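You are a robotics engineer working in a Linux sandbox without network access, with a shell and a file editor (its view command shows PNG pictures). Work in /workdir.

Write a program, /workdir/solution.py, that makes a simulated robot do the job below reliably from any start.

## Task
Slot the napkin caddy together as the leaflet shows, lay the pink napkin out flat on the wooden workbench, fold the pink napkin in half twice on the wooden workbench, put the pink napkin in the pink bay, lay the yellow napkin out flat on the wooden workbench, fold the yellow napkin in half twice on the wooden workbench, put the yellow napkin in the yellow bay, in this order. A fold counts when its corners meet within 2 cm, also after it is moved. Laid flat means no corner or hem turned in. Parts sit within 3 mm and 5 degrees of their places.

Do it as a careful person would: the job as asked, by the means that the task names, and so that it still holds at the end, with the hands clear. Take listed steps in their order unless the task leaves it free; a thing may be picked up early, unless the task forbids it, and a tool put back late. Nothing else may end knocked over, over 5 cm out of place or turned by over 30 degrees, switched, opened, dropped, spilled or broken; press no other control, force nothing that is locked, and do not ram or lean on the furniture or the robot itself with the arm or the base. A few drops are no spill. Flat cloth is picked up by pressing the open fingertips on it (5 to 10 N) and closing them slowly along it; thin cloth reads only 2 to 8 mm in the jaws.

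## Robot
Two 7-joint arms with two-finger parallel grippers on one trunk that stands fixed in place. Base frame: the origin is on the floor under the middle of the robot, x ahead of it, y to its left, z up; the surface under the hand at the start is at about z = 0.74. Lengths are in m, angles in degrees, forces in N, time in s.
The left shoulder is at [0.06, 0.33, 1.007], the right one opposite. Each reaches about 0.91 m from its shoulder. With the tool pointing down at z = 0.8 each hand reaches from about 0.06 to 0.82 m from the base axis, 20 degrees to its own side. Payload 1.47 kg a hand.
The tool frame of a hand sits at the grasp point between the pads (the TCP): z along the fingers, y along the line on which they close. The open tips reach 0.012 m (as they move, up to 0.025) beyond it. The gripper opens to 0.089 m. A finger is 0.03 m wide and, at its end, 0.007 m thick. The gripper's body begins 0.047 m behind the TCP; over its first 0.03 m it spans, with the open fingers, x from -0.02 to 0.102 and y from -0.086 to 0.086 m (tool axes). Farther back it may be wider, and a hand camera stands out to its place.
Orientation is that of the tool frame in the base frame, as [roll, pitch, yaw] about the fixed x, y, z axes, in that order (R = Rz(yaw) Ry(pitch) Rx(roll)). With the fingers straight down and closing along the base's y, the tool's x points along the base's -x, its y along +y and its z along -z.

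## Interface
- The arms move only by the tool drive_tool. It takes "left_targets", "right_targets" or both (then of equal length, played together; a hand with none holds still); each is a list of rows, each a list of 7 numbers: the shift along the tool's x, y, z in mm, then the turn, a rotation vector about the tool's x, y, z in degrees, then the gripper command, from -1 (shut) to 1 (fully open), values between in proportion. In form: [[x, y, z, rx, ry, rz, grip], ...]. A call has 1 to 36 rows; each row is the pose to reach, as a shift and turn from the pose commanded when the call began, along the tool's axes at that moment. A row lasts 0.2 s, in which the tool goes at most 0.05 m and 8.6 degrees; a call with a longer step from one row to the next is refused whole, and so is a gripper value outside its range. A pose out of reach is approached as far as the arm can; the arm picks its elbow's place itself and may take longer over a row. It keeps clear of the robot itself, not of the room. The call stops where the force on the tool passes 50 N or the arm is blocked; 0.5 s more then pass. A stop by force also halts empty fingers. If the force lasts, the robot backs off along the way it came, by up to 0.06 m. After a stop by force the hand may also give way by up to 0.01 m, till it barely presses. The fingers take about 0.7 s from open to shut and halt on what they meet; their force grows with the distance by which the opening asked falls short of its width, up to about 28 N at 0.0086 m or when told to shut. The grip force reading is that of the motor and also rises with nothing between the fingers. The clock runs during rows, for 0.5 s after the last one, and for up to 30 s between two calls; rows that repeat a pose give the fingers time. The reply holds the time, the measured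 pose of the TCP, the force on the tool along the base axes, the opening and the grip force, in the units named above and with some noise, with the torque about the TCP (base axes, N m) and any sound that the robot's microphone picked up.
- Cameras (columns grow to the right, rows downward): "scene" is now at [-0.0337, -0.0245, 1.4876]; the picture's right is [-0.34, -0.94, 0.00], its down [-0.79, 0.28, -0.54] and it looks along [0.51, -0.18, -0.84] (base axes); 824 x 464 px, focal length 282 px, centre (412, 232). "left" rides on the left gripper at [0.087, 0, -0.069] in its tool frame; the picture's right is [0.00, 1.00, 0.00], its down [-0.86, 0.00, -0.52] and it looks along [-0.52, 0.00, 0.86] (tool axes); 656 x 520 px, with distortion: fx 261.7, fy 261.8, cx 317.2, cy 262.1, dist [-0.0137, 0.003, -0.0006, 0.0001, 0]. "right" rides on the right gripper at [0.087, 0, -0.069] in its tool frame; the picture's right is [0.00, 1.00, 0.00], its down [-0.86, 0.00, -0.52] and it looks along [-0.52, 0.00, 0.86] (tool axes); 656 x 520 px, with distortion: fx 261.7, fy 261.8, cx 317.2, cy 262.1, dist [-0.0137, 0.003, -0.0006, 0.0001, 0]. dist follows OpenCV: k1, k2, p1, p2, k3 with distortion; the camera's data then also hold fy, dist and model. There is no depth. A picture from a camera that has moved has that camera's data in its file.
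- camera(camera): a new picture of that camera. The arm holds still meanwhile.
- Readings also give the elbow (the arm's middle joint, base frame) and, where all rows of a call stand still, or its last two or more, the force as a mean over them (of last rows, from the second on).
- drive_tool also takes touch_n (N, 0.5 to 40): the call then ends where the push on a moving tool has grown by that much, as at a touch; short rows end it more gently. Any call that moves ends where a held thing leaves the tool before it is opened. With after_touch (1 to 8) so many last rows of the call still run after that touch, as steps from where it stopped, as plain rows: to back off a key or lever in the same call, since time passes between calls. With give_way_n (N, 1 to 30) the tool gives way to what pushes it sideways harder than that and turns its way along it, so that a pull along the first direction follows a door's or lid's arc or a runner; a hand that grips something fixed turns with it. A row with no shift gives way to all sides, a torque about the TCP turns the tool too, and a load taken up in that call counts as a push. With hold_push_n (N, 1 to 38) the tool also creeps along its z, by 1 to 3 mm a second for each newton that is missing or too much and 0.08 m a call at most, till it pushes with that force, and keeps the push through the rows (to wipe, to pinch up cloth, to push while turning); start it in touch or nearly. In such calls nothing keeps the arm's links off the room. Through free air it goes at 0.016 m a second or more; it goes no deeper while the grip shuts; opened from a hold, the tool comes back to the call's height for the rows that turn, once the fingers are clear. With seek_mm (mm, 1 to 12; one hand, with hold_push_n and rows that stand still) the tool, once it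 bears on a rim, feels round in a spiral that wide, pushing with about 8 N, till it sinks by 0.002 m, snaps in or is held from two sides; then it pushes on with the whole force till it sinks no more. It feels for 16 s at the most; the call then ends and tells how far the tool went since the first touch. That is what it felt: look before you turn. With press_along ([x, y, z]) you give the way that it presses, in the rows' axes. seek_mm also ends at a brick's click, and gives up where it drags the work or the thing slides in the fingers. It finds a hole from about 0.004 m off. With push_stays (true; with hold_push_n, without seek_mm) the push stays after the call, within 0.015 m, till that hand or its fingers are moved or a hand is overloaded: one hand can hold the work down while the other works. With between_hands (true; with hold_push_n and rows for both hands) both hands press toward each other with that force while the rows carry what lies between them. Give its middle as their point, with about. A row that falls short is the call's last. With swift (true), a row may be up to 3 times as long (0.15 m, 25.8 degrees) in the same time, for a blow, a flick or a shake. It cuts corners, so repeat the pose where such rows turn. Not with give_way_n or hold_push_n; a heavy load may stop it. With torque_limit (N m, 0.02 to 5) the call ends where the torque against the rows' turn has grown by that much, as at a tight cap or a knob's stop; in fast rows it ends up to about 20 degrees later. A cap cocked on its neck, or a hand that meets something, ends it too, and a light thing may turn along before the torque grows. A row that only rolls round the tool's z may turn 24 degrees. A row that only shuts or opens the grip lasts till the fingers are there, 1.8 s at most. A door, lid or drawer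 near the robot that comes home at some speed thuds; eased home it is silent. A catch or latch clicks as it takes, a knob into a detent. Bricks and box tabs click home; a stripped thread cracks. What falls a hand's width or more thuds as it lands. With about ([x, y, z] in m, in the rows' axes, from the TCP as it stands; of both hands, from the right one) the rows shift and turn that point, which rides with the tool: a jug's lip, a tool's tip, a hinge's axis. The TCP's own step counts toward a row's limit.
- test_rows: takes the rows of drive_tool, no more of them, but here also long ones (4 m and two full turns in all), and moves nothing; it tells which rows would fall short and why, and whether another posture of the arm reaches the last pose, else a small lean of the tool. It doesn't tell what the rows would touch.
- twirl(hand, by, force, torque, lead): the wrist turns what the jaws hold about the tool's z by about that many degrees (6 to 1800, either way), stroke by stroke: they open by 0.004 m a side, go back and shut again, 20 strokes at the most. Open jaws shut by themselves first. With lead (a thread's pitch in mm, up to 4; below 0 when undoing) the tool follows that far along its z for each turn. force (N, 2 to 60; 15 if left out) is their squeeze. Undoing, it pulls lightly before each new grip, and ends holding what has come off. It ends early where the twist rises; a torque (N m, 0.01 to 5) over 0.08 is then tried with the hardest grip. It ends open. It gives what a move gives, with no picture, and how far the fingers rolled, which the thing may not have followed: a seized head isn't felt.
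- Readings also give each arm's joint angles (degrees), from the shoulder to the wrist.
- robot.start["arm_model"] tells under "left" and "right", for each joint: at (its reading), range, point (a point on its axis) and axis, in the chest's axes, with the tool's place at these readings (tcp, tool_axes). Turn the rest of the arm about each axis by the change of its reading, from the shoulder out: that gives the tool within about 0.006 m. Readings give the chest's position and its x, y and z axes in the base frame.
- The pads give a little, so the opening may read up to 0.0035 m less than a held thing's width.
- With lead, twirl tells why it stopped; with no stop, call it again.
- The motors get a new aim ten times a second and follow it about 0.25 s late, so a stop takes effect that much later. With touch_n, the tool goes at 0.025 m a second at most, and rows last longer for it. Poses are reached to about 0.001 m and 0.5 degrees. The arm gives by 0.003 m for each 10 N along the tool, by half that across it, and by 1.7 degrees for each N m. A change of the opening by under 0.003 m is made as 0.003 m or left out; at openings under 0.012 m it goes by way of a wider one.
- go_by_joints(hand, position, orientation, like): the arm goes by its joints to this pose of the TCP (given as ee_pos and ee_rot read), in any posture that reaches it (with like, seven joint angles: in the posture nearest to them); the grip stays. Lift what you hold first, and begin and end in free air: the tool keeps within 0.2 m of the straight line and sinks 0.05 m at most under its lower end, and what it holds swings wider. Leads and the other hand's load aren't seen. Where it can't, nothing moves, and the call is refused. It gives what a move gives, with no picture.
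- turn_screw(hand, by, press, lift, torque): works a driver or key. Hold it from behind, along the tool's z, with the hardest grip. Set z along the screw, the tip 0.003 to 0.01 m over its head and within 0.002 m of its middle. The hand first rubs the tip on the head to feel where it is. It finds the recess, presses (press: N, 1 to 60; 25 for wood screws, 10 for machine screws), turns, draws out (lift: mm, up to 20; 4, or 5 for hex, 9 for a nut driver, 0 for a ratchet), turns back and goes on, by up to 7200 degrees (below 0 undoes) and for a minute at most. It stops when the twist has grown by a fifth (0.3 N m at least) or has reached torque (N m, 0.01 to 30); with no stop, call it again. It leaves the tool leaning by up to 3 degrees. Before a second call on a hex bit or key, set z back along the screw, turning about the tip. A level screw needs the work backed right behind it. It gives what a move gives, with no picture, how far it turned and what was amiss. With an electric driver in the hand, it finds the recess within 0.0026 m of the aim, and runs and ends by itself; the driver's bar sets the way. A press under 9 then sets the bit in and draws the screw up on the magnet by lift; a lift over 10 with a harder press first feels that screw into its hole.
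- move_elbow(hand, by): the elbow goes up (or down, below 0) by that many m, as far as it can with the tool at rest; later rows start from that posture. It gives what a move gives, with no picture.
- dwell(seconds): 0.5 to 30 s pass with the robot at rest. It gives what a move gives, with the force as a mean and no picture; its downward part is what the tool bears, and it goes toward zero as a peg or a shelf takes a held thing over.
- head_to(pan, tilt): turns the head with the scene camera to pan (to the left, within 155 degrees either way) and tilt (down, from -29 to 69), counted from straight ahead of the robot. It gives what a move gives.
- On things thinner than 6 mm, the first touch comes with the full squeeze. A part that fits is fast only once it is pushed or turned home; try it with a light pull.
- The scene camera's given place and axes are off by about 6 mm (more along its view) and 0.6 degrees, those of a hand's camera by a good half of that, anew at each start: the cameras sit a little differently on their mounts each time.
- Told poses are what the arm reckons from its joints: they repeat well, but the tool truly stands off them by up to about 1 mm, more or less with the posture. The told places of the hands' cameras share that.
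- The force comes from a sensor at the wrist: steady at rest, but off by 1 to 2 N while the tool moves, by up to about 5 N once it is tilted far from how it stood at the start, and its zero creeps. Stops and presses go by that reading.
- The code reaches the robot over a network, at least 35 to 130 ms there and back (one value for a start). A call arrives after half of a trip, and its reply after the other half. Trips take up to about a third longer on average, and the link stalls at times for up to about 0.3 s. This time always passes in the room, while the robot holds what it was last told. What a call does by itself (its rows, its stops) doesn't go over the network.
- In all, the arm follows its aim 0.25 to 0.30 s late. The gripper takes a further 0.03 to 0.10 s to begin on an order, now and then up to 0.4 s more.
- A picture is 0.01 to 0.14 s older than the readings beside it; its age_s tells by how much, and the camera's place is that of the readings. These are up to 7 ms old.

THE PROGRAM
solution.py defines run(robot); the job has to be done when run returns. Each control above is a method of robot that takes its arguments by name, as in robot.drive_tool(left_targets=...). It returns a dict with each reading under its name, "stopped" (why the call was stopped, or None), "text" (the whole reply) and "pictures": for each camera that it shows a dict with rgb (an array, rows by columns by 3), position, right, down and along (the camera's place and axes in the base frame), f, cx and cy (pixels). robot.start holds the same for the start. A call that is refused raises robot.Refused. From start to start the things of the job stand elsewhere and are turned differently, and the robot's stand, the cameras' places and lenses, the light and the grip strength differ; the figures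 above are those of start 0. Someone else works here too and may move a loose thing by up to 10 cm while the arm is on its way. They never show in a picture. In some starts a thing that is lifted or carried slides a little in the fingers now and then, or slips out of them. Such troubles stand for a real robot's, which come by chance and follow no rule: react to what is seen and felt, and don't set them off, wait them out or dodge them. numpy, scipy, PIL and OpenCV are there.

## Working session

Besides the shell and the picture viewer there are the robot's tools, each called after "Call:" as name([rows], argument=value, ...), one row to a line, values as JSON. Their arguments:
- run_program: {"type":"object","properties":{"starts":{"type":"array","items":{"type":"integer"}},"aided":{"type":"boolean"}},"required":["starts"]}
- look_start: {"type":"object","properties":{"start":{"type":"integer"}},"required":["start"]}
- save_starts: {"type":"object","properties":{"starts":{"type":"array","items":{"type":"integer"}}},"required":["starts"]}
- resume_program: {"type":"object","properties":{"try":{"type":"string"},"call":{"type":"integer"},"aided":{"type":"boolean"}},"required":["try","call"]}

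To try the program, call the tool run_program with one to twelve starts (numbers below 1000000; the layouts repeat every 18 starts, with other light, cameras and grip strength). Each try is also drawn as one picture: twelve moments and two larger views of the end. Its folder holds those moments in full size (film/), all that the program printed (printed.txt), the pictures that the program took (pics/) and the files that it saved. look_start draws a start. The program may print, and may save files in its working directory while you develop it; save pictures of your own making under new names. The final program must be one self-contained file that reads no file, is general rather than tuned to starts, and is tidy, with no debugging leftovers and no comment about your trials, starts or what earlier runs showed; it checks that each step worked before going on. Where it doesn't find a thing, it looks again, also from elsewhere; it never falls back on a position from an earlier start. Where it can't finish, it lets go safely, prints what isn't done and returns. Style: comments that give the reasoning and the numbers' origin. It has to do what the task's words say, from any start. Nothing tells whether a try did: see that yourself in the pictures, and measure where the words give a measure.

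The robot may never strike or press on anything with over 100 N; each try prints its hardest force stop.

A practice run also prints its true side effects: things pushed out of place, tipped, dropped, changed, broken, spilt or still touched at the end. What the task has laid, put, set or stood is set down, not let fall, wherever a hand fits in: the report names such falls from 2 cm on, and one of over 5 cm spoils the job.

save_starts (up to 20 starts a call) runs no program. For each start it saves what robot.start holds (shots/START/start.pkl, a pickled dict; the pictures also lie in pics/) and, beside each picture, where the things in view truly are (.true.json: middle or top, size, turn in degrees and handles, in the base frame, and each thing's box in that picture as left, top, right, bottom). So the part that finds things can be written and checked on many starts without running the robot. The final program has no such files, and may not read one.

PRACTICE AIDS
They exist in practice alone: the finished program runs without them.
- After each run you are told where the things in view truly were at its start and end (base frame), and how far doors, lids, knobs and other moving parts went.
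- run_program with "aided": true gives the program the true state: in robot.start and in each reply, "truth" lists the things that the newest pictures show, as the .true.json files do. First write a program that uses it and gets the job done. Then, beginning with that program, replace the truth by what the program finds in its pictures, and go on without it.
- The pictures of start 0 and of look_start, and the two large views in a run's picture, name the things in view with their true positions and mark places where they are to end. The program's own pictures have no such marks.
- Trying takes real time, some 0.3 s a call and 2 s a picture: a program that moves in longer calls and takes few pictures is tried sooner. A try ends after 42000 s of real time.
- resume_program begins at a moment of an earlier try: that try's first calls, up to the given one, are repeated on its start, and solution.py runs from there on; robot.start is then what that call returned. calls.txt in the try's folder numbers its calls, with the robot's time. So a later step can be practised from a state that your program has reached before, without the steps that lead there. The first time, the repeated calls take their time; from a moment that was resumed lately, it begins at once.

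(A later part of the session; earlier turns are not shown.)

```bash
cd /workdir; cat dev/p4_shapes.py dev/p4b_stray.py; cat dev/dbg.py; tail -30 solution.py; cat dev/bf.sh
```

```text
# Sizes of the caddy's parts and trays, measured on close pictures. Each thing's frame lies in the
# middle of its underside, with x along its length; the base's x points from the pink bay to the yellow.
BASE_Z = BENCH + 0.008      # top of the base, on which the parts end up
TRAY_Z = BENCH + 0.006      # floors of the trays
BAY_X = 0.0835              # bay middles, dowels and holes lie this far from the middle
SIDE_Y = 0.087              # a side's middle plane, from the base's axis
DOWEL_HEIGHT = 0.022        # where a dowel's tip has its full width
END_X = 0.167               # the end grooves
BOARD_PITCH = 0.06          # spacing of the boards in their tray

# Weights of red, green and blue that make a thing brighter than what lies round it.
CONTRAST = {"pink": (1, -1, 0), "yellow": (0.5, 0.5, -1), "white": (0, 0.5, 0.5), "grey": (-1, 0, 1),
            "teal": (-1, 1, 0), "wood on grey": (1, 0, -1), "wood on pink": (-1, 2, -1)}


def box(x, y, half_x, half_y):
    return np.array([x, y]) + np.array([[-1, -1], [1, -1], [1, 1], [-1, 1]]) * [half_x, half_y]


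def edge(corners, height, contrast, spacing=0.004, closed=True):
    """Rows of (point, tangent, contrast weights) along a line that has the thing on its left."""
    ends = np.roll(corners, -1, 0) if closed else corners[1:]
    rows = []
    for a, b in zip(corners, ends):
        count = max(1, int(np.linalg.norm(b - a) / spacing))
        for t in (np.arange(count) + 1) / (count + 1):
            x, y = a + t * (b - a)
            rows.append([x, y, height(x) if callable(height) else height, *unit(b - a), 0, *CONTRAST[contrast]])
    return np.array(rows)


class Shape:
    """How a thing looks from above: edges to measure by, and coloured patches, top above its underside, to search for."""

    def __init__(self, name, z, edges, patches, top=0.0):
        self.name, self.z, self.edges, self.patches, self.top = name, z, np.vstack(edges), patches, top


class Part(Shape):
    """A loose part. arch gives the height of its top along its length."""

    def __init__(self, name, colour, length, thickness, arch, edges, patches, top):
        super().__init__(name, TRAY_Z, edges, patches, top)
        self.colour, self.length, self.thickness, self.arch, self.height = colour, length, thickness, arch, arch(0)


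def side_shape():
    """A side with its grooves toward +y: 362 x 12 x 32 mm, grooves 9 x 7 mm, holes of 6.8 mm."""
    inner = [[x + dx, y] for x in (END_X, 0, -END_X) for dx, y in ((0.0045, 0.006), (0.0045, -0.001), (-0.0045, -0.001), (-0.0045, 0.006))]
    outline = np.array([[-0.181, -0.006], [0.181, -0.006], [0.181, 0.006], *inner, [-0.181, 0.006]])
    holes = [[x, 0] + 0.00345 * direction(np.arange(360, 0, -22.5)).T for x in (-BAY_X, BAY_X)]
    grooves = [edge(np.array(inner[k:k + 4]), 0.032, "white", 0.0015, closed=False) for k in (0, 4, 8)]
    patches = [(("white",), box(0, 0, 0.18, 0.005), 1.0), (("white",), box(0, 0.022, 0.17, 0.005), -0.3),
               (("white",), box(0, -0.022, 0.17, 0.005), -0.3),
               (("white",), box(0.195, 0, 0.01, 0.005), -0.2), (("white",), box(-0.195, 0, 0.01, 0.005), -0.2),
               (("pink", "yellow"), box(0, 0, 0.17, 0.02), -2.0)]
    edges = [edge(outline, 0.032, "white"), *grooves, *(edge(h, 0.032, "white") for h in holes)]
    return Part("side", "white", 0.362, 0.012, lambda x: 0.032, edges, patches, 0.032)


def board_shape(name, height, contrast, in_tray=False):
    """A board of 175 x 8 mm whose top is an elliptic arch that drops by 24 mm to the ends.
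    In the tray its ends are lost against the rim, so the floor's edges stand in for them."""
    def arch(x):
        return height - 0.024 * (1 - np.sqrt(max(1 - (x / 0.0875) ** 2, 0)))

    def both(start, stop, *style):
        return [edge(np.array([start, stop]) * s, *style, closed=False) for s in (1, -1)]
    faces = both([-0.082, -0.004], [0.082, -0.004], arch, contrast, 0.003)
    if in_tray:
        ends = both([0.094, -0.022], [0.094, 0.022], 0, "grey", 0.003)
    else:
        ends = both([0.0875, -0.003], [0.0875, 0.003], height - 0.024, contrast, 0.0006)
    patches = [(("teal",), box(0, 0, 0.08, 0.02), 1.0)]         # only the divider is ever searched for by itself
    return Part(name, contrast.split()[0], 0.175, 0.008, arch, faces + ends, patches, 0.05)


BASE = Shape("caddy", BASE_Z,
             [edge(box(-BAY_X, 0, 0.078, 0.081), 0, "pink"), edge(box(BAY_X, 0, 0.078, 0.081), 0, "yellow")],
             [(("pink",), box(-BAY_X, 0, 0.076, 0.079), 0.5), (("yellow",), box(BAY_X, 0, 0.076, 0.079), 0.5),
              (("pink", "yellow"), box(0, 0.095, 0.17, 0.01), -0.2), (("pink", "yellow"), box(0, -0.095, 0.17, 0.01), -0.2)])
SIDE = side_shape()
DIVIDER = board_shape("divider", 0.1, "teal", in_tray=True)
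END_BOARD = board_shape("end board", 0.06, "wood on grey", in_tray=True)
# The tray's x runs from the first end board to the divider; the boards stand across it.
BOARD_TRAY = Shape("board tray", TRAY_Z,
                   [edge(box(0, 0, 0.084, 0.094), 0, "grey")],
                   [(("grey", "teal"), box(0, 0, 0.082, 0.094), 0.8), (("teal",), box(0.072, 0, 0.012, 0.085), 0.4),
                    (("grey",), box(-0.095, 0, 0.01, 0.1), -0.3), (("grey", "teal"), box(-0.02, 0.107, 0.07, 0.01), -0.3),
                    (("grey", "teal"), box(-0.02, -0.107, 0.07, 0.01), -0.3)])


def search(view, shape, centre, half, cell=0.004):
    """Slides and turns a shape's patches over a top view. Returns the best level frame and its score."""
    top = TopView(view, centre, half, shape.z + shape.top, cell)
    masks = colour_masks(top.rgb, top.wood)
    layers = [(np.any([masks[c] for c in colours], 0) & top.seen).astype(np.float32) for colours, _, _ in shape.patches]
    size = int(0.22 / cell)

    def best_at(yaw):
        score = 0
        for layer, (_, corners, weight) in zip(layers, shape.patches):
            kernel = np.zeros((2 * size + 1, 2 * size + 1), np.uint8)
            cells = corners @ turn_z(yaw)[:2, :2].T / cell + size
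            cv2.fillPoly(kernel, [np.round(cells[:, ::-1] * 16).astype(np.int32)], 1, shift=4)
            score = score + weight * cv2.filter2D(layer, -1, kernel.astype(np.float32) / kernel.sum(), borderType=cv2.BORDER_CONSTANT)
        where = np.unravel_index(score.argmax(), score.shape)
        return score[where], yaw, top.place(where)

    rough = max(map(best_at, np.arange(-180, 180, 6.0)), key=lambda found: found[0])
    score, yaw, xy = max(map(best_at, rough[1] + np.arange(-4, 4.5, 1.0)), key=lambda found: found[0])
    return Frame.level(xy, shape.z, yaw), score


def edge_hits(view, shape, frame, reach):
    """Looks across each of a shape's edge points, within reach (m), for the sharpest fall in contrast.
    Returns the points that have one, the pixels where it is, and the edge's normals there."""
    points = frame.out(shape.edges[:, :3])
    pixels = view.project(points)
    along = view.project(points + 0.001 * shape.edges[:, 3:6] @ frame.axes.T) - pixels
    normals = along[:, ::-1] * [-1, 1] / (np.linalg.norm(along, axis=1, keepdims=True) + 1e-9)
    span = np.clip(reach * view.lens[0, 0] / np.linalg.norm(points - view.frame.origin, axis=1), 1.5, 29)
    steps = np.arange(-30, 30.1, 0.2)
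    probe = (pixels[:, None] + steps[:, None] * normals[:, None]).astype(np.float32)
    profile = np.einsum("nsc,nc->ns", cv2.remap(view.smooth, probe[..., 0], probe[..., 1], cv2.INTER_CUBIC), shape.edges[:, 6:])
    steps, fall = steps[5:-5], profile[:, :-10] - profile[:, 10:]
    fall[np.abs(steps) > span[:, None]] = 0
    offset = steps[fall.argmax(1)]
    inside = (pixels > 3).all(1) & (pixels < [view.rgb.shape[1] - 4, min(view.rgb.shape[0] - 4, 460)]).all(1)
    good = inside & (fall.max(1) > 7) & (np.abs(offset) < span - 0.3)     # 7 grey levels: well above the grain
    return shape.edges[good, :3], (pixels + offset[:, None] * normals)[good], normals[good]


def misses(view, frame, hits):
    points, pixels, normals = hits
    return ((view.project(frame.out(points)) - pixels) * normals).sum(1)


def fit(view, shape, frame, doubt=(20, 20, 0, 0, 0, 10), reaches=(0.008, 0.003, 0.0012)):
    """Settles a shape on its edges. doubt tells how far (mm, degrees) each of the frame's six freedoms
    may be off. Returns the frame and the edge points that lie within 0.8 px of the picture's."""
    doubt, change = np.array(doubt, float), np.zeros(6)
    for reach in reaches:
        hits = edge_hits(view, shape, frame.nudged(change * doubt), reach)

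        def residual(change):
            return np.concatenate([misses(view, frame.nudged(change * doubt), hits), 0.5 * change])
        change = least_squares(residual, change, loss="cauchy", f_scale=max(0.4, 250 * reach), max_nfev=40).x
    frame = frame.nudged(change * doubt)
    return frame, hits[0][np.abs(misses(view, frame, hits)) < 0.8]


def calibrate(pictures, base):
    """Finds how each hand's camera really sits on its mount, from several pictures of the base.
    The mounts are off by about 4 mm and 0.4 degrees, each told pose by 0.4 mm and 0.05 degrees.
    Returns the base, the mounts, and the most that any picture had to be shifted (mm)."""
    views, hits = [], []
    for view in pictures:
        own, _ = fit(view, BASE, base, (20, 20, 5, 1, 1, 10), (0.02, 0.008, 0.003))
        found = edge_hits(view, BASE, own, 0.0015)
        good = np.abs(misses(view, own, found)) < 0.8
        if good.sum() > 100:            # a third of the base's edge points
            views.append(view)
            hits.append([part[good] for part in found])
    if min(sum(view.camera == h for view in views) for h in HANDS) < 4:
        return base, None, np.inf
    doubt = np.array([20, 20, 0.3, 0.03, 0.03, 10] + [4, 4, 5, 0.4, 0.4, 0.4] * 2 + [0.4, 0.4, 0.4, 0.05, 0.05, 0.05] * len(views))

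    def residual(change):
        values = (change * doubt).reshape(-1, 6)
        frame = base.nudged(values[0])
        for view, own in zip(views, values[3:]):
            view.frame = view.told.nudged(values[1 + HANDS.index(view.camera)]).nudged(own)
        # Edges are found to 0.2 px, but neighbouring points err alike: each counts as 0.5 px.
        return np.concatenate([misses(view, frame, h) / 0.5 for view, h in zip(views, hits)] + [change])

    values = (least_squares(residual, np.zeros(len(doubt)), max_nfev=15).x * doubt).reshape(-1, 6)
    return base.nudged(values[0]), dict(zip(HANDS, values[1:3])), np.abs(values[3:, :3]).max()


def upper_face(shape, lying):
    """Points on the rim of the face that a part turns upward, and the outward normals there."""
    half, y, rows = shape.length / 2, shape.thickness / 2, []
    for x in np.linspace(-0.87, 0.87, 7) * half:
        top = shape.arch(x)
        rows += [[x, y, top, 0, 0, 1], [x, y, 0, 0, 0, -1]] if lying else [[x, y, top, 0, 1, 0], [x, -y, top, 0, -1, 0]]
    for end, share in itertools.product((1, -1), (0.25, 0.5, 0.75)):
        top = shape.arch(half)
        rows.append([end * half, y, share * top, end, 0, 0] if lying else [end * half, (2 * share - 1) * y, top, end, 0, 0])
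    return np.hsplit(np.array(rows), 2)


def stray_in(views, shape, near, unlikely):
    """The best match for a part that stands or lies near a frame, and its score up to 1; unlikely lists frames
    with what is taken off for being there. Birch has the bench's hue and is only a fifth brighter, so the
    part is told by its rim: many random placements are tried, and the best are bred ever more finely."""
    lights = [np.where(colour_masks(view.rgb, view.wood)[shape.colour], np.log((view.smooth[..., 1] + 1) / view.wood[2]), -2) for view in views]
    lights = [cv2.GaussianBlur(light.astype(np.float32), (0, 0), 0.6) for light in lights]
    dice = np.random.default_rng(0)

    def placed(guesses):            # each is the part's middle, then its yaw, pitch and roll
        axes = Rotation.from_euler("ZYX", guesses[:, 3:], degrees=True).as_matrix()
        return guesses[:, :3] - axes[:, :, 2] * shape.height / 2, axes

    def scores(guesses, lying, step):
        (origins, axes), (points, normals) = placed(guesses), upper_face(shape, lying)
        pairs = [origins[:, None] + (points + s * normals) @ axes.transpose(0, 2, 1) for s in (-min(step, 0.004), step)]
        total = -1.0 * (origins[:, 2] < BENCH - 0.003)
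        for view, light in zip(views, lights):
            pixels = [view.project(places).astype(np.float32) for places in pairs]
            inner, outer = (cv2.remap(light, at, None, cv2.INTER_LINEAR) for at in pixels)
            rise = np.maximum(inner - outer, -0.04) * view.sees(pixels[1])
            total += (rise / (np.abs(rise) + 0.07)).mean(1) / len(views)
        for frame, cost in unlikely:
            total -= cost * (np.abs(frame.into(guesses[:, :3])[:, :2]) < [shape.length / 2, 0.009]).all(1)
        return total

    found = []
    for lying, turn in ((False, 0), (True, 0), (True, 180)):
        z = BENCH + 0.022 + (shape.thickness if lying else shape.height) / 2
        guesses = dice.normal([*near.xy, z, near.yaw + turn, 0, 90 * lying], [0.06, 0.06, 0.015, 12, 9, 14 * lying], (32000, 6))
        for step in np.geomspace(0.008, 0.001, 22):
            best = guesses[np.argsort(-scores(guesses, lying, step))[:200]]
            changes = dice.normal(0, step * np.array([0.4, 0.4, 0.5, 30 / shape.length, 45 / shape.length, 600 * lying]), (3000, 6))
            # The long edges match all along, so a third of the guesses jump that way to find the ends.
            changes[::3, :3] = dice.normal(0, 0.015, (1000, 1)) * np.repeat(placed(best)[1][:, :, 0], 5, 0)
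            guesses = np.vstack([best, np.repeat(best, 15, 0) + changes])
        origins, axes = placed(best[:1])
        found.append((scores(best[:1], lying, 0.002)[0], len(found), Frame(origins[0], axes[0])))
    score, _, frame = max(found)
    return frame, score

# ---- development only ----
import pickle, time, json
np.set_printoptions(precision=4, suppress=True, linewidth=200)
_LOG = open('log.txt', 'a')
_T0 = time.time()
DBG = {'n': 0, 'truth': None, 'sim': 0, 'calls': 0, 'all': {}}
def log(*a):
    print('[%5.0f %6.1f c%d]' % (time.time() - _T0, DBG['sim'], DBG['calls']), *a, file=_LOG); _LOG.flush()
def TR(name):
    return (TRS(name) or [None])[0]
def TRS(name):
    return DBG['all'].get(name, [])
def _note(tr):
    DBG['truth'] = tr
    for n in {t['name'] for t in tr or []}: DBG['all'][n] = [t for t in tr if t['name'] == n]
class Spy:
    def __init__(s, r):
        s._r = r; s.start = r.start; s.Refused = r.Refused; _note(r.start.get('truth')); s.last = r.start
    def __getattr__(s, name):
        f = getattr(s._r, name)
        def g(**kw):
            if name == 'camera' and DBG['sim'] > DBG.get('limit', 1e9): raise Failed('dev time limit')
            out = f(**kw); DBG['calls'] += 1
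            if 'truth' in out: _note(out['truth'])
            if 'time_s' in out: DBG['sim'] = out['time_s']; s.last = out
            if name == 'camera':
                DBG['n'] += 1
                p = dict(out['pictures'][kw['camera']]); rgb = p.pop('rgb')
                nm = 'v%03d' % DBG['n']
                cv2.imwrite(nm + '.png', rgb[:, :, ::-1])
                pickle.dump({'cam': p, 'name': kw['camera'], 'truth': out.get('truth'), 'state': {k: v for k, v in s.last.items() if k not in ('pictures', 'truth', 'text')}}, open(nm + '.pkl', 'wb'))
                log('   pic', nm, kw['camera'])
            elif name in ('drive_tool', 'go_by_joints'):
                hs = [h for h in HANDS if h + '_targets' in kw or kw.get('hand') == h]
                log('  ', {k: v for k, v in kw.items() if 'targets' not in k} or '', *['%s%s%s F%s o%.4f j7=%.0f' % (h[0], out[h + '_ee_pos'], out[h + '_ee_rot'], out.get(h + '_mean force', out[h + '_contact_force']), out[h + '_opening'], out[h + '_joint angles'][6]) for h in hs], out['stopped'] or '', *[l for l in out['text'].split('\n') if ':' not in l or 'sound' in l or 'short' in l])
            return out
        return g
def state(colour, tag=''):
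    T = TR(colour + ' napkin'); fresh = any(t['name'] == colour + ' napkin' for t in DBG['truth'] or [])
    if T:
        c = np.array(T['own_corners']); d = [int(1000 * np.linalg.norm(c[i] - c[j])) for i, j in ((0, 1), (1, 2), (2, 3), (3, 0), (0, 2), (1, 3))]
        if tag == 'FLAT':
            far = np.argsort(-c[:, 0]); o = sorted(far[:2], key=lambda i: -c[i, 1]) + sorted(far[2:], key=lambda i: -c[i, 1])
            DBG['order'] = [o[3], o[1], o[0], o[2]]; DBG['colour'] = colour
        log('STATE', tag, 'open', T['lies_open'], 'top', T['top_z'], 'd', d, c.tolist(), '' if fresh else 'STALE')
def peek(worker, tag, hand):
    if DBG['truth'] is None: return
    for cam in (hand, 'scene', other(hand)):
        worker.picture(cam)
        T = [t for t in DBG['truth'] or [] if t['name'] == DBG['colour'] + ' napkin']
        if T: break
    else: return log('TP', tag, 'unseen')
    c = np.array(T[0]['own_corners'])[DBG['order']]; f = lambda v: ','.join('%d' % round(x * 1000) for x in v)
    d = worker.tool(hand).into(c); sp = max(np.linalg.norm(a - b) for a in c for b in c)
    log('TP', tag, 'v%d' % DBG['n'], hand, 'D', f(d[0]), 'BAC', *[f(x - d[0]) for x in d[1:]], 'sp %.0f' % (sp * 1000))
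_run = run
def run(robot):
    DBG['salt'] = int(abs(robot.start['left_ee_pos'][0]) * 1e4 + robot.start['pictures']['scene']['rgb'][::7, ::7].sum())
    _run(Spy(robot))
    c=np.array(TR(colour+' napkin')['own_corners']); n=DBG['n']
    far=np.argsort(-c[:,0]); o=sorted(far[:2],key=lambda i:-c[i,1])+sorted(far[2:],key=lambda i:-c[i,1])
    true=c[o,2].reshape(2,2)-0.741
    m=_lip(worker,colour,space,outline)
    log('LIPS',colour,n,(1000*true).round().astype(int).ravel().tolist(),(1000*m).round().astype(int).ravel().tolist())
    return m
_cs=corner_shade
def corner_shade(outline,folded,toward):
    v=_cs(outline,folded,toward); worker=DBG['worker']
    if folded.size.max()<0.17 and DBG.get('stereo') is not outline:
        DBG['stereo']=outline; axes=np.array([folded.ahead,folded.left]); sg=np.sign(axes@toward)
        place=folded.middle+(folded.size/2-0.008)*sg@axes
        bay=not off_caddy(worker,folded.middle); hand='right' if bay else 'left'
        log('STEREO','bay' if bay else 'bench',DBG['n'],place,toward)
        for k in (-0.03,0.03):
            xy=place+k*folded.left
            worker.look(hand,xy,0.24,wound(hand,folded.middle,worker.caddy.yaw+90,180) if bay else wound(hand,xy,180))
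    return v
_ho=hand_over
def hand_over(worker,depth):
    global HELD_AT
    DBG['ho']=DBG.get('ho',DBG['salt'])+1
    HELD_AT=0.058 if DBG.get('bad48') or DBG['ho']%3==0 else 0.048
    log('NOTE held at',HELD_AT); ok=_ho(worker,depth)
    if not ok and HELD_AT<0.05: DBG['bad48']=True
    return ok
_sn=stow_napkin
def stow_napkin(worker,colour,later):
    DBG['worker']=worker
    return _sn(worker,colour,later)
#!/bin/sh
# bf.sh exp.py : dev build of everything
cd /workdir; dev/build.sh p1_core.py p2_camera.py p3_hands.py p4_shapes.py p4b_stray.py p5_assembly.py p6_outline.py p7_flatten.py p8_fold.py p9_run.py dbg.py "$@"
```

```bash
cd /workdir; cat dev/p5_assembly.py
```

```text
BENCH_MIDDLE, BENCH_HALF = (0.55, -0.2), np.array([0.4, 0.8])      # all that the arms can work on
LOOKOUTS = [("right", (0.5, -0.3)), ("left", (0.5, 0.1)), ("right", (0.45, -0.65))]
CLEARANCE = 0.052           # a carried part's underside above the base: 20 mm over the sides, as it may slide down
OVER_PARTS = 0.89           # fingertips reach 0.025 lower, and the tallest part stands up to 0.848


def nearer_hand(xy):
    return min(HANDS, key=lambda h: np.linalg.norm(SHOULDER[h] - xy[:2]))


def places_to_try(worker, shape, last=None):
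    """Where a thing may be: where it last was, else as the head sees it, else as the hands see it from high up."""
    if last is not None:
        yield last
    worker.park(*HANDS)
    yield search(worker.view("scene"), shape, BENCH_MIDDLE, BENCH_HALF, 0.005)[0]
    for hand, xy in LOOKOUTS:
        found, score = search(worker.look(hand, xy, 0.42, wound(hand, xy, 180)), shape, xy, np.array([0.35, 0.5]))
        if score > 0.5:
            yield found


def from_above(worker, frame, height, hand=None):
    """A picture of a thing with its length across the picture, where the lens sees farthest."""
    hand = hand or nearer_hand(frame.xy)
    return worker.look(hand, frame.xy, height, wound(hand, frame.xy, frame.yaw + 90, 180))


def base_in(view, guess):
    """The base as this picture shows it, or None. It is searched for anew if it isn't at the guess."""
    for attempt in range(2):
        frame, points = fit(view, BASE, guess)
        # Of 316 edge points, a hand with a part in it still leaves over 120 in view, on both bays.
        # Half are on the cross edges, which alone tell whether the base is shifted along its length.
        x, y = points[:, :2].T
        if len(points) > 110 and min((x > 0).sum(), (x < 0).sum()) > 25 and (np.abs(y) < 0.0805).sum() > 45:
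            return frame
        if attempt == 0:
            guess, _ = search(view, BASE, guess.xy, 0.32)
    return None


def find_caddy(worker, hand=None):
    for guess in places_to_try(worker, BASE, worker.caddy):
        view = from_above(worker, guess, 0.3, hand)
        found = base_in(view, guess)
        if found is not None:
            worker.caddy = found
            return view
    raise Failed("the caddy's base was not found")


def calibrate_cameras(worker):
    """Each hand looks at the base from several sides and heights, also off its middle, or a turn of the
    camera could not be told from a turn of the base. If it is moved meanwhile, the pictures disagree."""
    plan = {"left": ((-0.12, 0.1, 90, 0.32), (0.12, 0.12, 90, 0.32), (0, 0, 90, 0.18), (0, 0.05, 15, 0.3), (0, 0.15, 185, 0.28)),
            "right": ((0.12, 0, -90, 0.3), (-0.12, 0, -90, 0.3), (0, 0, -90, 0.18), (0, -0.12, -180, 0.28), (0, 0, -270, 0.28))}
    for _ in range(3):
        find_caddy(worker)
        views = [worker.look(hand, worker.caddy.xy + [x, y], height, yaw) for hand in HANDS for x, y, yaw, height in plan[hand]]
        base, mounts, strain = calibrate(views, worker.caddy)
        log('CAL', base.origin, base.yaw, mounts, strain)
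        if strain < 1.5:
            worker.mounts.update(mounts)
            worker.caddy = Frame.level(base.xy, BASE_Z, base.yaw)
            return
    raise Failed("the hand cameras could not be calibrated")


def side_in(view, guess, *doubt):
    """A side turned so that its grooves are toward its frame's +y, and the edge points that bear it out."""
    return max((fit(view, SIDE, guess.nudged([0, 0, 0, 0, 0, turn]), *doubt) for turn in (0, 180)), key=lambda found: len(found[1]))


def find_side(worker, twins):
    """A side that stands beside the base, or None. The places next to its twin's are tried as well."""
    for guess in places_to_try(worker, SIDE, worker.last_seen.get(SIDE)):
        view = from_above(worker, guess, 0.28)
        guesses = [search(view, SIDE, guess.xy, 0.3, 0.003)[0], *twins]
        frame, points = max((side_in(view, guess) for guess in guesses), key=lambda found: len(found[1]))
        log('side', frame.origin, frame.yaw, len(points))
        if len(points) > 0.65 * len(SIDE.edges) and abs(worker.caddy.into(frame.origin)[1]) > SIDE_Y + 0.01:
            worker.last_seen[SIDE] = frame
            return frame
    return None


def board_in(view, shape, guess, reach):
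    """A board that stands in its tray near the guess, or None. Both faces of its top must show
    farther out than the cleats that hold it, which would else pass for a board."""
    frame, _ = fit(view, shape, guess, reaches=(reach, 0.005, 0.003))
    top = edge_hits(view, shape, frame, 0.003)[0]
    top = top[(top[:, 2] > 0) & (np.abs(top[:, 0]) > 0.04)]
    log(shape.name, frame.origin, frame.yaw, (top[:, 1] > 0).sum(), (top[:, 1] < 0).sum())
    return frame if min((top[:, 1] > 0).sum(), (top[:, 1] < 0).sum()) > 6 else None


def find_board(worker, shape):
    """The divider, or the nearer of the end boards that are left in the tray, or None."""
    for guess in places_to_try(worker, DIVIDER, worker.last_seen.get(DIVIDER)):
        xy = guess.xy - [BOARD_PITCH, 0]
        hand = nearer_hand(xy)
        inward = 90 if hand == "left" else -90          # the camera leads, which saves reach
        view = worker.look(hand, xy, 0.34, inward)
        tray, score = search(view, BOARD_TRAY, xy, 0.25)
        log('tray', tray.origin, tray.yaw, score)
        if score < 0.65:
            continue
        slots = [tray.nudged([1000 * BOARD_PITCH * k, 0, 0, 0, 0, 90]) for k in (-1, 0, 1)]
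        worker.last_seen[DIVIDER] = slots[2]
        for slot in slots[2:] if shape is DIVIDER else slots[:2]:
            view = worker.look(hand, slot.xy, 0.27, inward + wrap(slot.yaw - 90, 180))
            frame = board_in(view, shape, slot, 0.018)
            if frame is not None:
                return frame
    return None


def find_stray(worker, shape, near, unlikely):
    """A part that stands or lies anywhere near a frame, or None. Three viewpoints give its height and slope."""
    hand = nearer_hand(near.xy)
    yaw = wound(hand, near.xy, near.yaw + 90, 180)
    views = [worker.look(hand, near.xy + k * (0.1 * direction(yaw) + 0.05 * direction(yaw + 90)), 0.32, yaw, 13 + 17 * k) for k in (1, 0, -1)]
    frame, score = stray_in(views, shape, near, unlikely)
    log('NOTE stray', shape.name, 'v%d' % DBG['n'], round(score, 2), frame.out([0, 0, shape.height / 2]), Rotation.from_matrix(frame.axes).as_euler('ZYX', degrees=True).round(1), [(x['centre'], x['yaw'], x['tilt']) for x in TRS('caddy ' + shape.name)])
    if score < 0.35:                # the tray's rim, which looks most like a board, gets up to 0.3
        return None
    return side_in(views[1], frame, (8, 3, 1, 0, 0.3, 1))[0] if shape is SIDE and not lies(frame) else frame


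def lies(frame):
    return frame.axes[2, 2] < 0.7


def grip_pose(hand, shape, frame, flip, pitch, gap=0.0):
    """Over a part's middle, with the fingertips 20 mm down its faces."""
    return pose(frame.xy, frame.origin[2] + shape.height + 0.005, wound(hand, frame.xy, frame.yaw + flip), pitch, 0, gap)


def sighting_place(caddy, shape, target, camera_side):
    """Where a held part stands out against the base: a side over the bays, a board with the end
    that is under the camera over the pink one."""
    if shape is SIDE:
        spot = caddy.out(caddy.into(target.origin) * [1, 0.6, 1])
    else:
        spot = caddy.out([-0.07, 0, 0]) - 0.06 * np.append(unit(camera_side[:2]), 0)
    return Frame(spot + [0, 0, CLEARANCE], target.axes)


def choose_grip(caddy, shape, source, places):
    """The place (a function of the base's frame), hand, way round and lean with which
    the arm reaches all it has to, as upright as may be. None if there is no such grip."""
    options = []
    for place, hand, flip, pitch in itertools.product(places, HANDS, (0, 180), (0, 10, 20, 30, 40, 50)):
        target = place(caddy)
        sighted = sighting_place(caddy, shape, target, -direction(target.yaw + flip))
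        poses = [grip_pose(hand, shape, frame, flip, pitch) for frame in (source, sighted, target)]
        if all(reachable(hand, pose(q, z, *q[3:]), 0.04) for q in poses for z in (q[2], TRAVEL_Z)):
            winding = max(abs(q[3] - wrist_middle(hand, q)) for q in poses)
            spare = min(reach_left(hand, q) for q in poses)
            cost = pitch + np.abs(np.diff([q[3] for q in poses])).sum() / 4 + winding / 20 - 200 * min(spare, 0.05)
            options.append((cost, len(options), (place, hand, flip, pitch)))
    return min(options)[2] if options else None


class Carried:
    """A rigid part in a hand, whose jaws are shut on a span of it."""

    def __init__(self, worker, hand, shape, frame, span):
        self.worker, self.hand, self.shape, self.span = worker, hand, shape, span
        self.seen_at(frame)

    def seen_at(self, frame):
        self.part, self.tool = frame, self.worker.tool(self.hand)

    def frame(self):
        return self.part.carried(self.tool, self.worker.tool(self.hand))

    def held(self):
        return abs(self.worker.opening(self.hand) - self.span + 0.0005) < 0.0035

    def pose_for(self, frame):
        """The hand's pose that brings the part to a frame."""
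        return pose_of(self.hand, self.tool.carried(self.part, frame))

    def bring(self, goal, height):
        height = max(height, goal[2], self.worker.aim[self.hand][2])
        self.worker.go(self.hand, pose(z=height), pose(goal, height, *goal[3:]), goal, goal, goal, step=0.03)
        return self.held()


def grab(worker, hand, shape, frame, grip, span):
    """Feels its way in to a pose and shuts the jaws. Returns the Carried, or None once the hand is back."""
    before = worker.aim[hand].copy()
    worker.go(hand, grip, step=0.01, touch_n=8)
    if np.linalg.norm(worker.aim[hand][:3] - grip[:3]) < 0.011:         # a finger that lands on the part stops sooner
        worker.still({hand: [0, 0]})
        part = Carried(worker, hand, shape, frame, span)
        if part.held():
            return part
    worker.still({hand: [grip[6]]})
    worker.go(hand, before)
    return None


def take_part(worker, hand, shape, frame, flip, pitch, in_tray):
    """Grips a part that stands level, after one more look if it is in its tray. Returns the Carried, or None."""
    worker.park(other(hand))
    gap = 0.03 if in_tray else shape.thickness + 0.007          # a stray part may stand close to another
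    grip = grip_pose(hand, shape, frame, flip, pitch, gap)
    worker.travel({hand: pose(grip, OVER_PARTS, *grip[3:])})
    if in_tray and shape is SIDE:
        frame, points = fit(worker.view(hand), SIDE, frame)
        frame = frame if len(points) > 90 else None
    elif in_tray:
        frame = board_in(worker.view(hand), shape, frame, 0.008)
    if frame is None:
        return None
    grip = grip_pose(hand, shape, frame, flip, pitch, gap)
    worker.go(hand, pose(grip, OVER_PARTS, *grip[3:]))
    part = grab(worker, hand, shape, frame, grip, shape.thickness)
    if part:
        worker.shift(hand, [0, 0, 0.02], step=0.01)
    return part


def sight(part, place):
    """Measures the held part and the base in one picture, so that the camera's own error drops out."""
    worker, hand, shape = part.worker, part.hand, part.shape
    model = SIDE if shape is SIDE else board_shape(shape.name, shape.height, "teal" if shape is DIVIDER else "wood on pink")
    for _ in range(4):
        target = place(worker.caddy)
        camera_side = tool_axes(part.pose_for(target))[:, 0]
        goal = part.pose_for(sighting_place(worker.caddy, shape, target, camera_side))
        if not part.held() or not part.bring(goal, 0 if shape is SIDE else TRAVEL_Z):       # nothing tall is in a side's way
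            return False
        view = worker.view(hand)
        base = base_in(view, worker.caddy)
        if base is None:
            worker.go(hand, pose(z=1.02), pose(), pose())
            worker.caddy = base_in(worker.view(hand), worker.caddy) or worker.caddy
            continue
        moved = np.linalg.norm(base.xy - worker.caddy.xy)
        log('base', (worker.caddy.into(base.origin) * 1000).round(2), base.yaw - worker.caddy.yaw)
        worker.caddy = base
        if moved < 0.015:
            # The pads fix a part across its thickness; along them it may have slid.
            doubt = (10, 1, 3, 0, 3, 0.5) if shape is SIDE else (10, 1, 0, 0, 0, 0.5)
            found, points = fit(view, model, part.frame(), doubt, (0.012 if shape is SIDE else 0.006, 0.003, 0.0012))
            log('held', (part.frame().into(found.origin) * 1000).round(2), Rotation.from_matrix(part.frame().axes.T @ found.axes).as_rotvec(degrees=True).round(2), len(points), (np.abs(points[:, 0]) > 0.087).sum())
            if len(points) > 30:
                part.seen_at(found)
            return True
    return False


def caught_ends(shape, off):
    """Which ends of a part land on the rim if it is off by (along, across, across at an end through a
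    turn). Grooves leave 0.5 mm each way; the dowels' round tips guide a hole in from a little farther."""
    ends = np.array([-1, 1])
    along, across = off[..., :1], np.abs(off[..., 1:2] + ends * off[..., 2:])
    return np.hypot(along, across) > 0.0008 if shape is SIDE else (ends * along > 0.0005) | (across > 0.0005)


def feel_in(part, seat):
    """Dips the part 2 mm into its joints, no more: on a rim it would tip in the pads. Force and torque tell
    which end is caught, that rules out guesses at the true seat, and the best one left is tried next."""
    worker, hand = part.worker, part.hand
    rim = DOWEL_HEIGHT if part.shape is SIDE else SIDE.height
    along, across, _ = turn_z(seat[3]).T
    to_pose = np.zeros((3, 7))
    to_pose[0, :3], to_pose[1, :3], to_pose[2, 3] = along, across, np.degrees(1 / BAY_X)
    guesses = np.random.default_rng(0).normal(0, [0.0009, 0.0008, 0.0005], (1500, 3))
    odds, aim = np.ones(len(guesses)), np.zeros(3)
    for _ in range(8):
        above = seat + aim @ to_pose + pose((0, 0), rim + 0.011, 0, 0, 0, 0)
        worker.go(hand, pose(z=max(above[2], worker.aim[hand][2])), pose(above, KEEP, *above[3:]), above, above, above, step=0.03)
        force, torque = worker.force(hand), worker.torque(hand)
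        for height in (0.008, 0.005, 0.002, 0, -0.0022):      # from high up, since it may have slid down in the pads
            worker.go(hand, pose(z=seat[2] + rim + height), pose(), pose(), pose())
            push = (worker.force(hand) - force)[2]
            if push > 1.3:              # three times the noise of a reading at rest
                break
        else:
            return True
        lever = -(worker.torque(hand) - torque) @ across / push
        off = worker.at(hand) - seat
        off = np.array([off[:3] @ along, off[:3] @ across, np.radians(off[3]) * BAY_X])
        log('caught', (aim * 1000).round(2), (off * 1000).round(2), height, push, lever)
        odds *= np.where((caught_ends(part.shape, off - guesses) == [lever < 0.035, lever > -0.035]).all(1), 1, 0.05)
        aim = guesses[(~caught_ends(part.shape, guesses[:, None] - guesses).any(2) @ odds).argmax()]
    return False


def press_home(part, seat):
    """Down to the base and a firm push. True if the part got there, give or take a slide in the pads:
    with one end left on a rim, its middle would stop at least 12 mm high."""
    worker, hand = part.worker, part.hand
    worker.go(hand, pose(z=seat[2] - 0.004), step=0.004, touch_n=8)
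    log('down', (worker.at(hand) - seat) * [1000, 1000, 1000, 1, 1, 1, 1])
    if worker.at(hand)[2] - seat[2] > 0.0105:
        return False
    worker.still({hand: [0] * 4}, hold_push_n=12, press_along=(tool_axes(seat).T @ [0, 0, -1]).tolist())
    return part.held()


def standing_pose(worker, hand, frame, tool):
    """The pose in which a hand that holds a part like that stands it on the bench, or None. The place
    in front of the boards' tray is in both hands' reach, and has room for a side if that stands aslant."""
    for yaw in sorted((120, -60), key=lambda yaw: abs(wrap(yaw - frame.yaw))):
        q = pose_of(hand, tool.carried(frame, Frame.level((0.38, worker.caddy.xy[1] + 0.275), BENCH, yaw)))
        if all(reachable(hand, pose(q, z, *q[3:]), 0.02) for z in (q[2], TRAVEL_Z)):
            return q
    return None


def stand(part):
    """Stands a part down and lets go. The press turns it level if it hangs askew in the pads."""
    worker, hand = part.worker, part.hand
    goal = standing_pose(worker, hand, part.frame(), worker.tool(hand))
    goal = worker.at(hand) if goal is None else goal
    if part.held() and part.bring(pose(goal, TRAVEL_Z, *goal[3:]), TRAVEL_Z):
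        worker.go(hand, pose(z=BENCH + part.shape.height - 0.005), step=0.005, touch_n=6)
    log('NOTE stood', part.held(), hand, part.frame().origin)
    worker.astray = part.frame()
    worker.still({hand: [0.03]})
    worker.go(hand, pose(z=max(TRAVEL_Z, worker.aim[hand][2])))


def by_faces(shape, frame, way, along=0.0):
    """The tool on a part's top, so far from its middle toward the camera's side, which is its way * x."""
    return Frame(frame.out([way * along, 0, shape.height + 0.005]), frame.axes * [way, -way, -1])


def by_edges(shape, frame, way, along):
    """The tool on a lying part's edges with the tips just below its underside, and the span that it takes.
    On the divider one finger goes into the handle slot, which begins 64 mm up."""
    span = min(shape.height, 0.064)
    spot = [way * along, tip_reach(span) - shape.thickness / 2 - 0.001, span / 2]
    return Frame(frame.out(spot), frame.axes @ [[way, 0, 0], [0, 0, -1], [0, way, 0]]), span


def backed(hand, tool, mm, gap):
    return pose_of(hand, tool.nudged([0, 0, -mm, 0, 0, 0]), gap)


def set_level(worker, shape, frame, dice):
    """Moves a part that stands on a slope, or that no one grip can take to its seat, to the bench.
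    Which grip is tried is left to chance, in case one is blocked."""
    options = []
    for hand, way, pitch in itertools.product(HANDS, (1, -1), (0, 15, 30)):
        tool = by_faces(shape, frame, way).nudged([0, 0, 0, 0, pitch, 0])
        q = pose_of(hand, tool)
        if reachable(hand, q) and standing_pose(worker, hand, frame, tool) is not None:
            options.append((abs(q[4]) + 15 * dice.random(), hand, tool))
    if not options:
        raise Failed("no hand reaches the " + shape.name + " where it fell")
    _, hand, tool = min(options)
    worker.park(other(hand))
    worker.travel({hand: backed(hand, tool, 60, 0.03)})
    part = grab(worker, hand, shape, frame, pose_of(hand, tool, 0.03), shape.thickness)
    if part:
        stand(part)


def set_upright(worker, shape, frame, dice):
    """One hand picks a lying part up by its edges and holds it out at 45 degrees; the other takes it by its
    faces and stands it. The grips are 45 mm apart with the cameras outward, which keeps the grippers clear."""
    along = 0.01 if shape is DIVIDER else 0.0225        # the slot is straight for 26 mm each way
    # The lower finger needs the hand as upright as may be. The pads turn a part by themselves up to its diagonal.
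    most = 0.6 * np.degrees(shape.thickness / shape.height)
    middle = frame.nudged([0, 0, 500 * shape.height, np.clip(np.degrees(frame.axes[2, 2]), -most, most), 0, 0])
    frame = middle.nudged([0, 0, -500 * shape.height, 0, 0, 0])
    options = []
    for giver, way in itertools.product(HANDS, (1, -1)):
        tool, span = by_edges(shape, frame, way, along)
        if reachable(giver, pose_of(giver, tool)):
            options.append((0.1 * dice.random() - reach_left(giver, pose_of(giver, tool)), giver, way, tool))
    if not options:
        raise Failed("no hand reaches the " + shape.name + " where it lies")
    _, giver, way, tool = min(options)
    meeting = Frame([0.45, 0, 0.95], turn_z(180 * (giver == "right"))).nudged([0, 0, 0, 45, 0, 0])
    second = by_faces(shape, meeting, -way, 0.045 - along)
    taker, gap = other(giver), span + 0.016
    log('NOTE upright', giver, way)
    worker.park(taker)
    worker.travel({giver: backed(giver, tool, 50, gap)})
    part = grab(worker, giver, shape, frame, pose_of(giver, tool, gap), span)
    if part is None:
        return
    worker.shift(giver, 0.02 * frame.axes[:, 1], step=0.01)
    passed = None
    if part.held() and part.bring(part.pose_for(meeting), TRAVEL_Z):
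        worker.travel({taker: backed(taker, second, 130, 0.03)})
        worker.go(taker, backed(taker, second, 45, 0.03))
        passed = grab(worker, taker, shape, meeting, pose_of(taker, second, 0.03), shape.thickness)
        log('NOTE passed', bool(worker.picture('scene')) and bool(passed), part.held(), 'v%d' % DBG['n'])
    if not passed and part.held():          # it is laid back
        worker.park(taker)
        part.bring(backed(giver, tool, 30, 0), TRAVEL_Z)
        worker.go(giver, pose_of(giver, tool), step=0.005, touch_n=5)
    worker.astray = part.frame()
    worker.still({giver: [gap]})
    worker.go(giver, backed(giver, worker.tool(giver), 80, gap))
    worker.park(giver)
    if passed:
        stand(passed)


def check_top(worker, hand, shape, place):
    """Presses on a part's top with the shut fingertips: that seats it and measures its height. True if it is home."""
    touching = BASE_Z + shape.height + TIP_REACH
    worker.go(hand, pose(z=touching + 0.02))
    upright = pose(place.xy, touching + 0.012, worker.aim[hand][3], 0, 0, 0.03)
    if not reachable(hand, upright):
        worker.park(hand)
        hand = other(hand)
        upright[3] = wound(hand, place.xy, place.yaw, 180)
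    worker.travel({hand: upright})
    worker.still({hand: [0]})
    for force in (10, 25):
        worker.go(hand, pose(z=touching - 0.008), step=0.004, touch_n=force)
        proud = worker.at(hand)[2] - touching
        log('top', proud * 1000)
        if proud < 0.002:
            break
    worker.go(hand, pose(z=OVER_PARTS + 0.01))
    return abs(proud) < 0.003


def fit_part(worker, shape, source, in_tray, place, hand, flip, pitch):
    """Takes a part and seats it at a place. Returns whether it is home."""
    log('GRIP', shape.name, hand, flip, pitch)
    part = take_part(worker, hand, shape, source, flip, pitch, in_tray)
    if part is None:
        return False
    for _ in range(2):
        if not sight(part, place):
            break
        seat = part.pose_for(place(worker.caddy))
        if feel_in(part, seat) and press_home(part, seat):
            worker.still({hand: [0.03]})
            worker.astray = place(worker.caddy)
            return check_top(worker, hand, shape, worker.astray)
    stand(part)
    return False


def fit_all(worker, shape, spots, spacing):
    """Seats the parts of one kind, which stand so far apart in their tray, at spots (x, y, yaws) of the base.
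    One that went astray is fitted first, since it may be in the way of its twin."""
    def at(x, y, yaw):
        return lambda base: base.nudged([1000 * x, 1000 * y, 0, 0, 0, yaw])

    dice = np.random.default_rng(0)
    seated, twins, seen = [], [], []
    for _ in range(12):
        unlikely = [(place(worker.caddy), 1) for place in seated] + [(twin, 0.35) for twin in twins if not seated]
        blocked = len(spots) > 1 and len(seen) > 2 and lies(seen[-1]) and lies(seen[-2])       # maybe by the twin
        source = not blocked and worker.astray and find_stray(worker, shape, worker.astray, unlikely)
        in_tray = not source and (find_side(worker, twins) if shape is SIDE else find_board(worker, shape))
        if in_tray:
            source, twins = in_tray, [in_tray.nudged([0, 1000 * spacing * k, 0, 0, 0, 0]) for k in (1, -1) if len(spots) > 1]
        for near in seen[-2:] + [worker.caddy]:
            source = source or find_stray(worker, shape, near, unlikely)
        if not source:
            raise Failed("the " + shape.name + " was not found")
        seen.append(source)
        worker.astray = None if in_tray else source
        places = {at(x, y, yaw): (x, y, yaws) for x, y, yaws in spots for yaw in yaws}
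        grip = choose_grip(worker.caddy, shape, source, places)
        if lies(source):
            set_upright(worker, shape, source, dice)
        elif grip is None or abs(source.axes[2, 0]) > 0.06:         # 3.5 degrees: more than a slope is misread by
            set_level(worker, shape, source, dice)
        elif fit_part(worker, shape, source, bool(in_tray), *grip):
            spots.remove(places[grip[0]])
            seated.append(grip[0])
            worker.astray = None
            if not spots:
                return
            continue
        find_caddy(worker)
    raise Failed("the " + shape.name + " could not be fitted")


def assemble(worker):
    """The leaflet's order: both sides with their grooves inward, both end boards, then the divider."""
    calibrate_cameras(worker)
    fit_all(worker, SIDE, [(0, -SIDE_Y, [0]), (0, SIDE_Y, [180])], 0.05)
    fit_all(worker, END_BOARD, [(END_X, 0, [90, -90]), (-END_X, 0, [90, -90])], BOARD_PITCH)
    fit_all(worker, DIVIDER, [(0, 0, [90, -90])], BOARD_PITCH)
```

```bash
cd /workdir; cat dev/p6_outline.py
```

```text
NAPKIN = 0.2555             # side of a napkin, measured on one lying flat
DOT_PITCH = 0.00884         # its dots form a square lattice that runs along the diagonals


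def fit_line(points):
    """Middle, direction (first to last point) and scatter of a run of points."""
    middle = points.mean(0)
    _, spread, axes = np.linalg.svd(points - middle, full_matrices=False)
    along = axes[0] * np.sign(axes[0] @ (points[-1] - points[0]) or 1.0)
    return middle, along, spread[1] / np.sqrt(len(points))


def crossing(point_a, along_a, point_b, along_b):
    return point_a + along_a * np.linalg.lstsq(np.column_stack([along_a, -along_b]), point_b - point_a, rcond=None)[0][0]


def paleness(rgb):
    """Peaks on the white dots of either napkin, whatever the shade."""
    red, green = hues(rgb, 0.6)
    return -np.abs(red - green)


class Outline:
    """A napkin's silhouette on a top view: points 1 mm apart, anticlockwise from above."""

    def __init__(self, top, mask):
        self.top, self.mask = top, mask
        contour = max(cv2.findContours(mask.astype(np.uint8), cv2.RETR_EXTERNAL, cv2.CHAIN_APPROX_NONE)[0], key=len)
        points = top.place(ndimage.gaussian_filter1d(contour[:, 0, ::-1].astype(float), 1.2, axis=0, mode="wrap"))
        following = np.roll(points, -1, 0)
        area = np.sum(points[:, 0] * following[:, 1] - points[:, 1] * following[:, 0]) / 2
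        points = points if area > 0 else points[::-1]
        loop = np.vstack([points, points[:1]])
        run = np.concatenate([[0], np.cumsum(np.linalg.norm(np.diff(loop, axis=0), axis=1))])
        self.points = np.column_stack([np.interp(np.arange(0, run[-1], 0.001), run, c) for c in loop.T])
        self.area = mask.sum() * top.cell ** 2
        self.middle = top.grid[mask].mean(0)
        self.dots = paleness(top.rgb)
        self.whole = not (ndimage.binary_dilation(mask, iterations=3) & ~top.seen).any()

    def run(self, start, stop):
        return self.points[np.arange(start, stop, 1 if stop > start else -1) % len(self.points)]

    def hem(self, index, reach=14):
        """The point of the outline at an index, and the outward normal there."""
        middle, along, _ = fit_line(self.run(index - reach, index + reach + 1))
        return middle, np.array([along[1], -along[0]])

    def leaves(self, start, out):
        """Where a straight way from inside leaves the cloth."""
        way = start + np.arange(0, 0.25, 0.001)[:, None] * out
        return way[(self.top.sample(self.mask, way) > 0.5).argmin()]

    def touches(self, outline, within=0.015):
        return outline is not None and cKDTree(self.points).query(outline.points)[0].min() < within

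    def rectangle(self):
        """The rectangle that the outline follows, with each side on the median of its stretch of
        outline. Returns its corners, anticlockwise, and how far each is from the cloth."""
        corners = cv2.boxPoints(cv2.minAreaRect(self.points.astype(np.float32) * 1000)).astype(float) / 1000
        corners = corners[np.argsort([heading(c - self.middle) for c in corners])]
        sides = []
        for a, b in zip(corners, np.roll(corners, -1, 0)):
            along, length = unit(b - a), np.linalg.norm(b - a)
            offset = self.points - a
            run, depth = offset @ along, offset @ [-along[1], along[0]]
            near = (np.abs(run / length - 0.5) < 0.38) & (depth < 0.03)
            if near.sum() < 20:
                sides.append((a, along))
                continue
            line = cv2.fitLine(self.points[near].astype(np.float32) * 1000, cv2.DIST_L1, 0, 0.01, 0.001).ravel()
            sides.append((line[2:] / 1000, line[:2]))
        corners = np.array([crossing(*sides[k - 1], *sides[k]) for k in range(4)])
        return corners, cKDTree(self.points).query(corners)[0]

    def lattice(self, place, radius=0.011):
        """Direction (mod 90 degrees) and clearness of the dot lattice round a place."""
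        offset = self.top.grid - place
        near = self.mask & (np.abs(offset).max(2) < 2.5 * radius)
        near &= ndimage.binary_erosion(self.mask, iterations=2)
        if near.sum() < 100:
            return 0.0, 0.0
        offset = offset[near]
        weight = np.exp(-(offset ** 2).sum(1) / (2 * radius ** 2))
        dots = self.dots[near] - np.average(self.dots[near], weights=weight)
        angles = np.arange(0, 180, 3.0)
        along = offset @ direction(angles)
        # A raised patch looks coarser and a sloping one finer, so three pitches are tried.
        waves = np.max([np.abs((weight * dots) @ np.exp(2j * np.pi * along / (DOT_PITCH * k))) for k in (0.88, 1.0, 1.12)], 0)
        both = np.sqrt(waves[:30] * waves[30:]) / np.sqrt(weight.sum() * (weight * dots ** 2).sum())
        return angles[both.argmax()], both.max()

    def corners(self):
        """Every sharp bend of the outline, with how much it looks like a corner of the cloth itself."""
        back, ahead = np.roll(self.points, 25, 0) - self.points, np.roll(self.points, -25, 0) - self.points
        opening = np.degrees(np.arctan2(ahead[:, 0] * back[:, 1] - ahead[:, 1] * back[:, 0], (back * ahead).sum(1))) % 360
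        smooth = ndimage.gaussian_filter1d(opening, 3, mode="wrap")
        found = []
        for index in np.flatnonzero((smooth == ndimage.minimum_filter1d(smooth, 41, mode="wrap")) & (smooth < 135)):
            first, second = fit_line(self.run(index - 10, index - 42)), fit_line(self.run(index + 10, index + 42))
            out = -unit(first[1] + second[1])
            near = self.run(index - 12, index + 13)
            index += int((near @ out).argmax()) - 12
            tip = self.points[index % len(self.points)]
            angle = np.degrees(np.arccos(np.clip(first[1] @ second[1], -1, 1)))
            rows, clear = self.lattice(tip - 0.024 * out)
            skew = [abs(wrap(heading(leg[1]) - rows - 45, 90)) for leg in (first, second)]
            found.append(dict(index=index % len(self.points), tip=tip, out=out, angle=angle, skew=skew, clear=clear,
                              blunt=(crossing(*first[:2], *second[:2]) - tip) @ out, rough=max(first[2], second[2])))
        return found


def napkin_outline(view, colour, centre, half, z, allowed=None, cell=0.001, least=0.005):
    """The largest patch of a napkin's colour, with its white dots filled in; None if there is none."""
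    top = TopView(view, centre, half, z, cell)
    mask = colour_masks(top.rgb, top.wood)[colour] & top.seen
    if allowed is not None:
        mask &= allowed(top)
    mask = mask.astype(np.uint8)
    mask = cv2.morphologyEx(mask, cv2.MORPH_CLOSE, cv2.getStructuringElement(cv2.MORPH_ELLIPSE, (7, 7)))
    mask = cv2.morphologyEx(mask, cv2.MORPH_OPEN, np.ones((3, 3), np.uint8))
    labels, count = ndimage.label(mask)
    if count == 0:
        return None
    sizes = np.bincount(labels.ravel())[1:]
    if sizes.max() < least / top.cell ** 2:
        return None
    return Outline(top, ndimage.binary_fill_holes(labels == sizes.argmax() + 1))


class Rectangle:
    """A flat or folded napkin: its middle, its size along its axes, and their yaw nearest to a guess."""

    def __init__(self, outline, yaw):
        corners, self.gaps = outline.rectangle()
        sides = np.roll(corners, -1, 0) - corners
        turns = np.array([wrap(heading(side) - yaw, 90) for side in sides])
        self.yaw = yaw + np.average(turns, weights=np.linalg.norm(sides, axis=1))
        self.ahead, self.left = direction(self.yaw), direction(self.yaw + 90)
        self.middle = corners.mean(0)
        axes = np.column_stack([self.ahead, self.left])
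        self.size = 2 * np.abs((corners - self.middle) @ axes).mean(0)
        self.points = (outline.points - self.middle) @ axes
        # Where the cloth reaches farthest along the diagonals: far left, far right, near left, near right.
        self.tips = self.points[(self.points @ [[1, 1, -1, -1], [1, -1, 1, -1]]).argmax(0)]
        beyond = (np.abs(self.points) - self.size / 2).max(1)
        self.bulge, self.dent = beyond.max(), -beyond.min()
        log('RECT', self.middle, round(self.yaw, 1), (self.size * 1000).round(1), (self.gaps * 1000).round(1), round(self.bulge * 1000, 1), round(self.dent * 1000, 1), 'spans', (1000 * np.array([self.end_spans(0), self.end_spans(1)])).round().ravel(), 'far', round(1000 * np.linalg.norm(self.tips[0] - self.tips[1]), 1))

    def span(self, axis, aside):
        """The cloth's extent along an axis, so far beside the middle."""
        band = self.points[np.abs(self.points[:, 1 - axis] - aside) < 0.008, axis]
        return np.median(band[band > 0]) - np.median(band[band < 0]) if (band > 0).any() and (band < 0).any() else 0.0

    def end_spans(self, axis):
        """The extent along an axis close to either side, where the corners show in it."""
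        return np.array([self.span(axis, side * (self.size[1 - axis] / 2 - 0.02)) for side in (1, -1)])

    def fits(self, size, under, over, rough):
        """True if no side is more than under or over a size, and the outline strays by no more than rough."""
        off = self.size - size
        return (off + under).min() > 0 and off.max() < over and max(self.gaps.max(), self.bulge, self.dent) < rough


def bench_edge(top, outward):
    """The edge of the bench's top that faces along a base axis, as a point and its outward normal, or None.
    Red less blue is over twice as high on the wood as on the floor, also where the wood is overexposed."""
    masks = colour_masks(top.rgb, top.wood)
    warmth = ndimage.gaussian_filter(top.rgb[..., 0].astype(float) - top.rgb[..., 2], 1)
    labels, count = ndimage.label(top.seen & (warmth > 0.58 * np.median(warmth[masks["wood"] & top.seen])))
    if count == 0:
        return None
    bench = labels == np.bincount(labels.ravel())[1:].argmax() + 1
    depth = np.where(bench, top.grid @ outward, -np.inf)
    last = bench & (depth == depth.max(np.abs(outward).argmax(), keepdims=True))
    hidden = ndimage.binary_opening(masks["pink"] | masks["yellow"]) | ~top.seen
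    points = top.grid[last & ~ndimage.binary_dilation(hidden, iterations=4, border_value=1)]
    inliers = points
    for tolerance in (0.01, 0.004, 0.002):
        if len(inliers) < 50:
            return None
        line = cv2.fitLine(inliers.astype(np.float32) * 1000, cv2.DIST_L1, 0, 0.01, 0.001).ravel().astype(float)
        point, normal = line[2:] / 1000, np.array([line[1], -line[0]])
        inliers = points[np.abs((points - point) @ normal) < tolerance]
    normal *= np.sign(normal @ outward)
    return (point + top.cell / 2 * normal, normal) if normal @ outward > 0.95 and len(inliers) > len(points) / 2 else None
```

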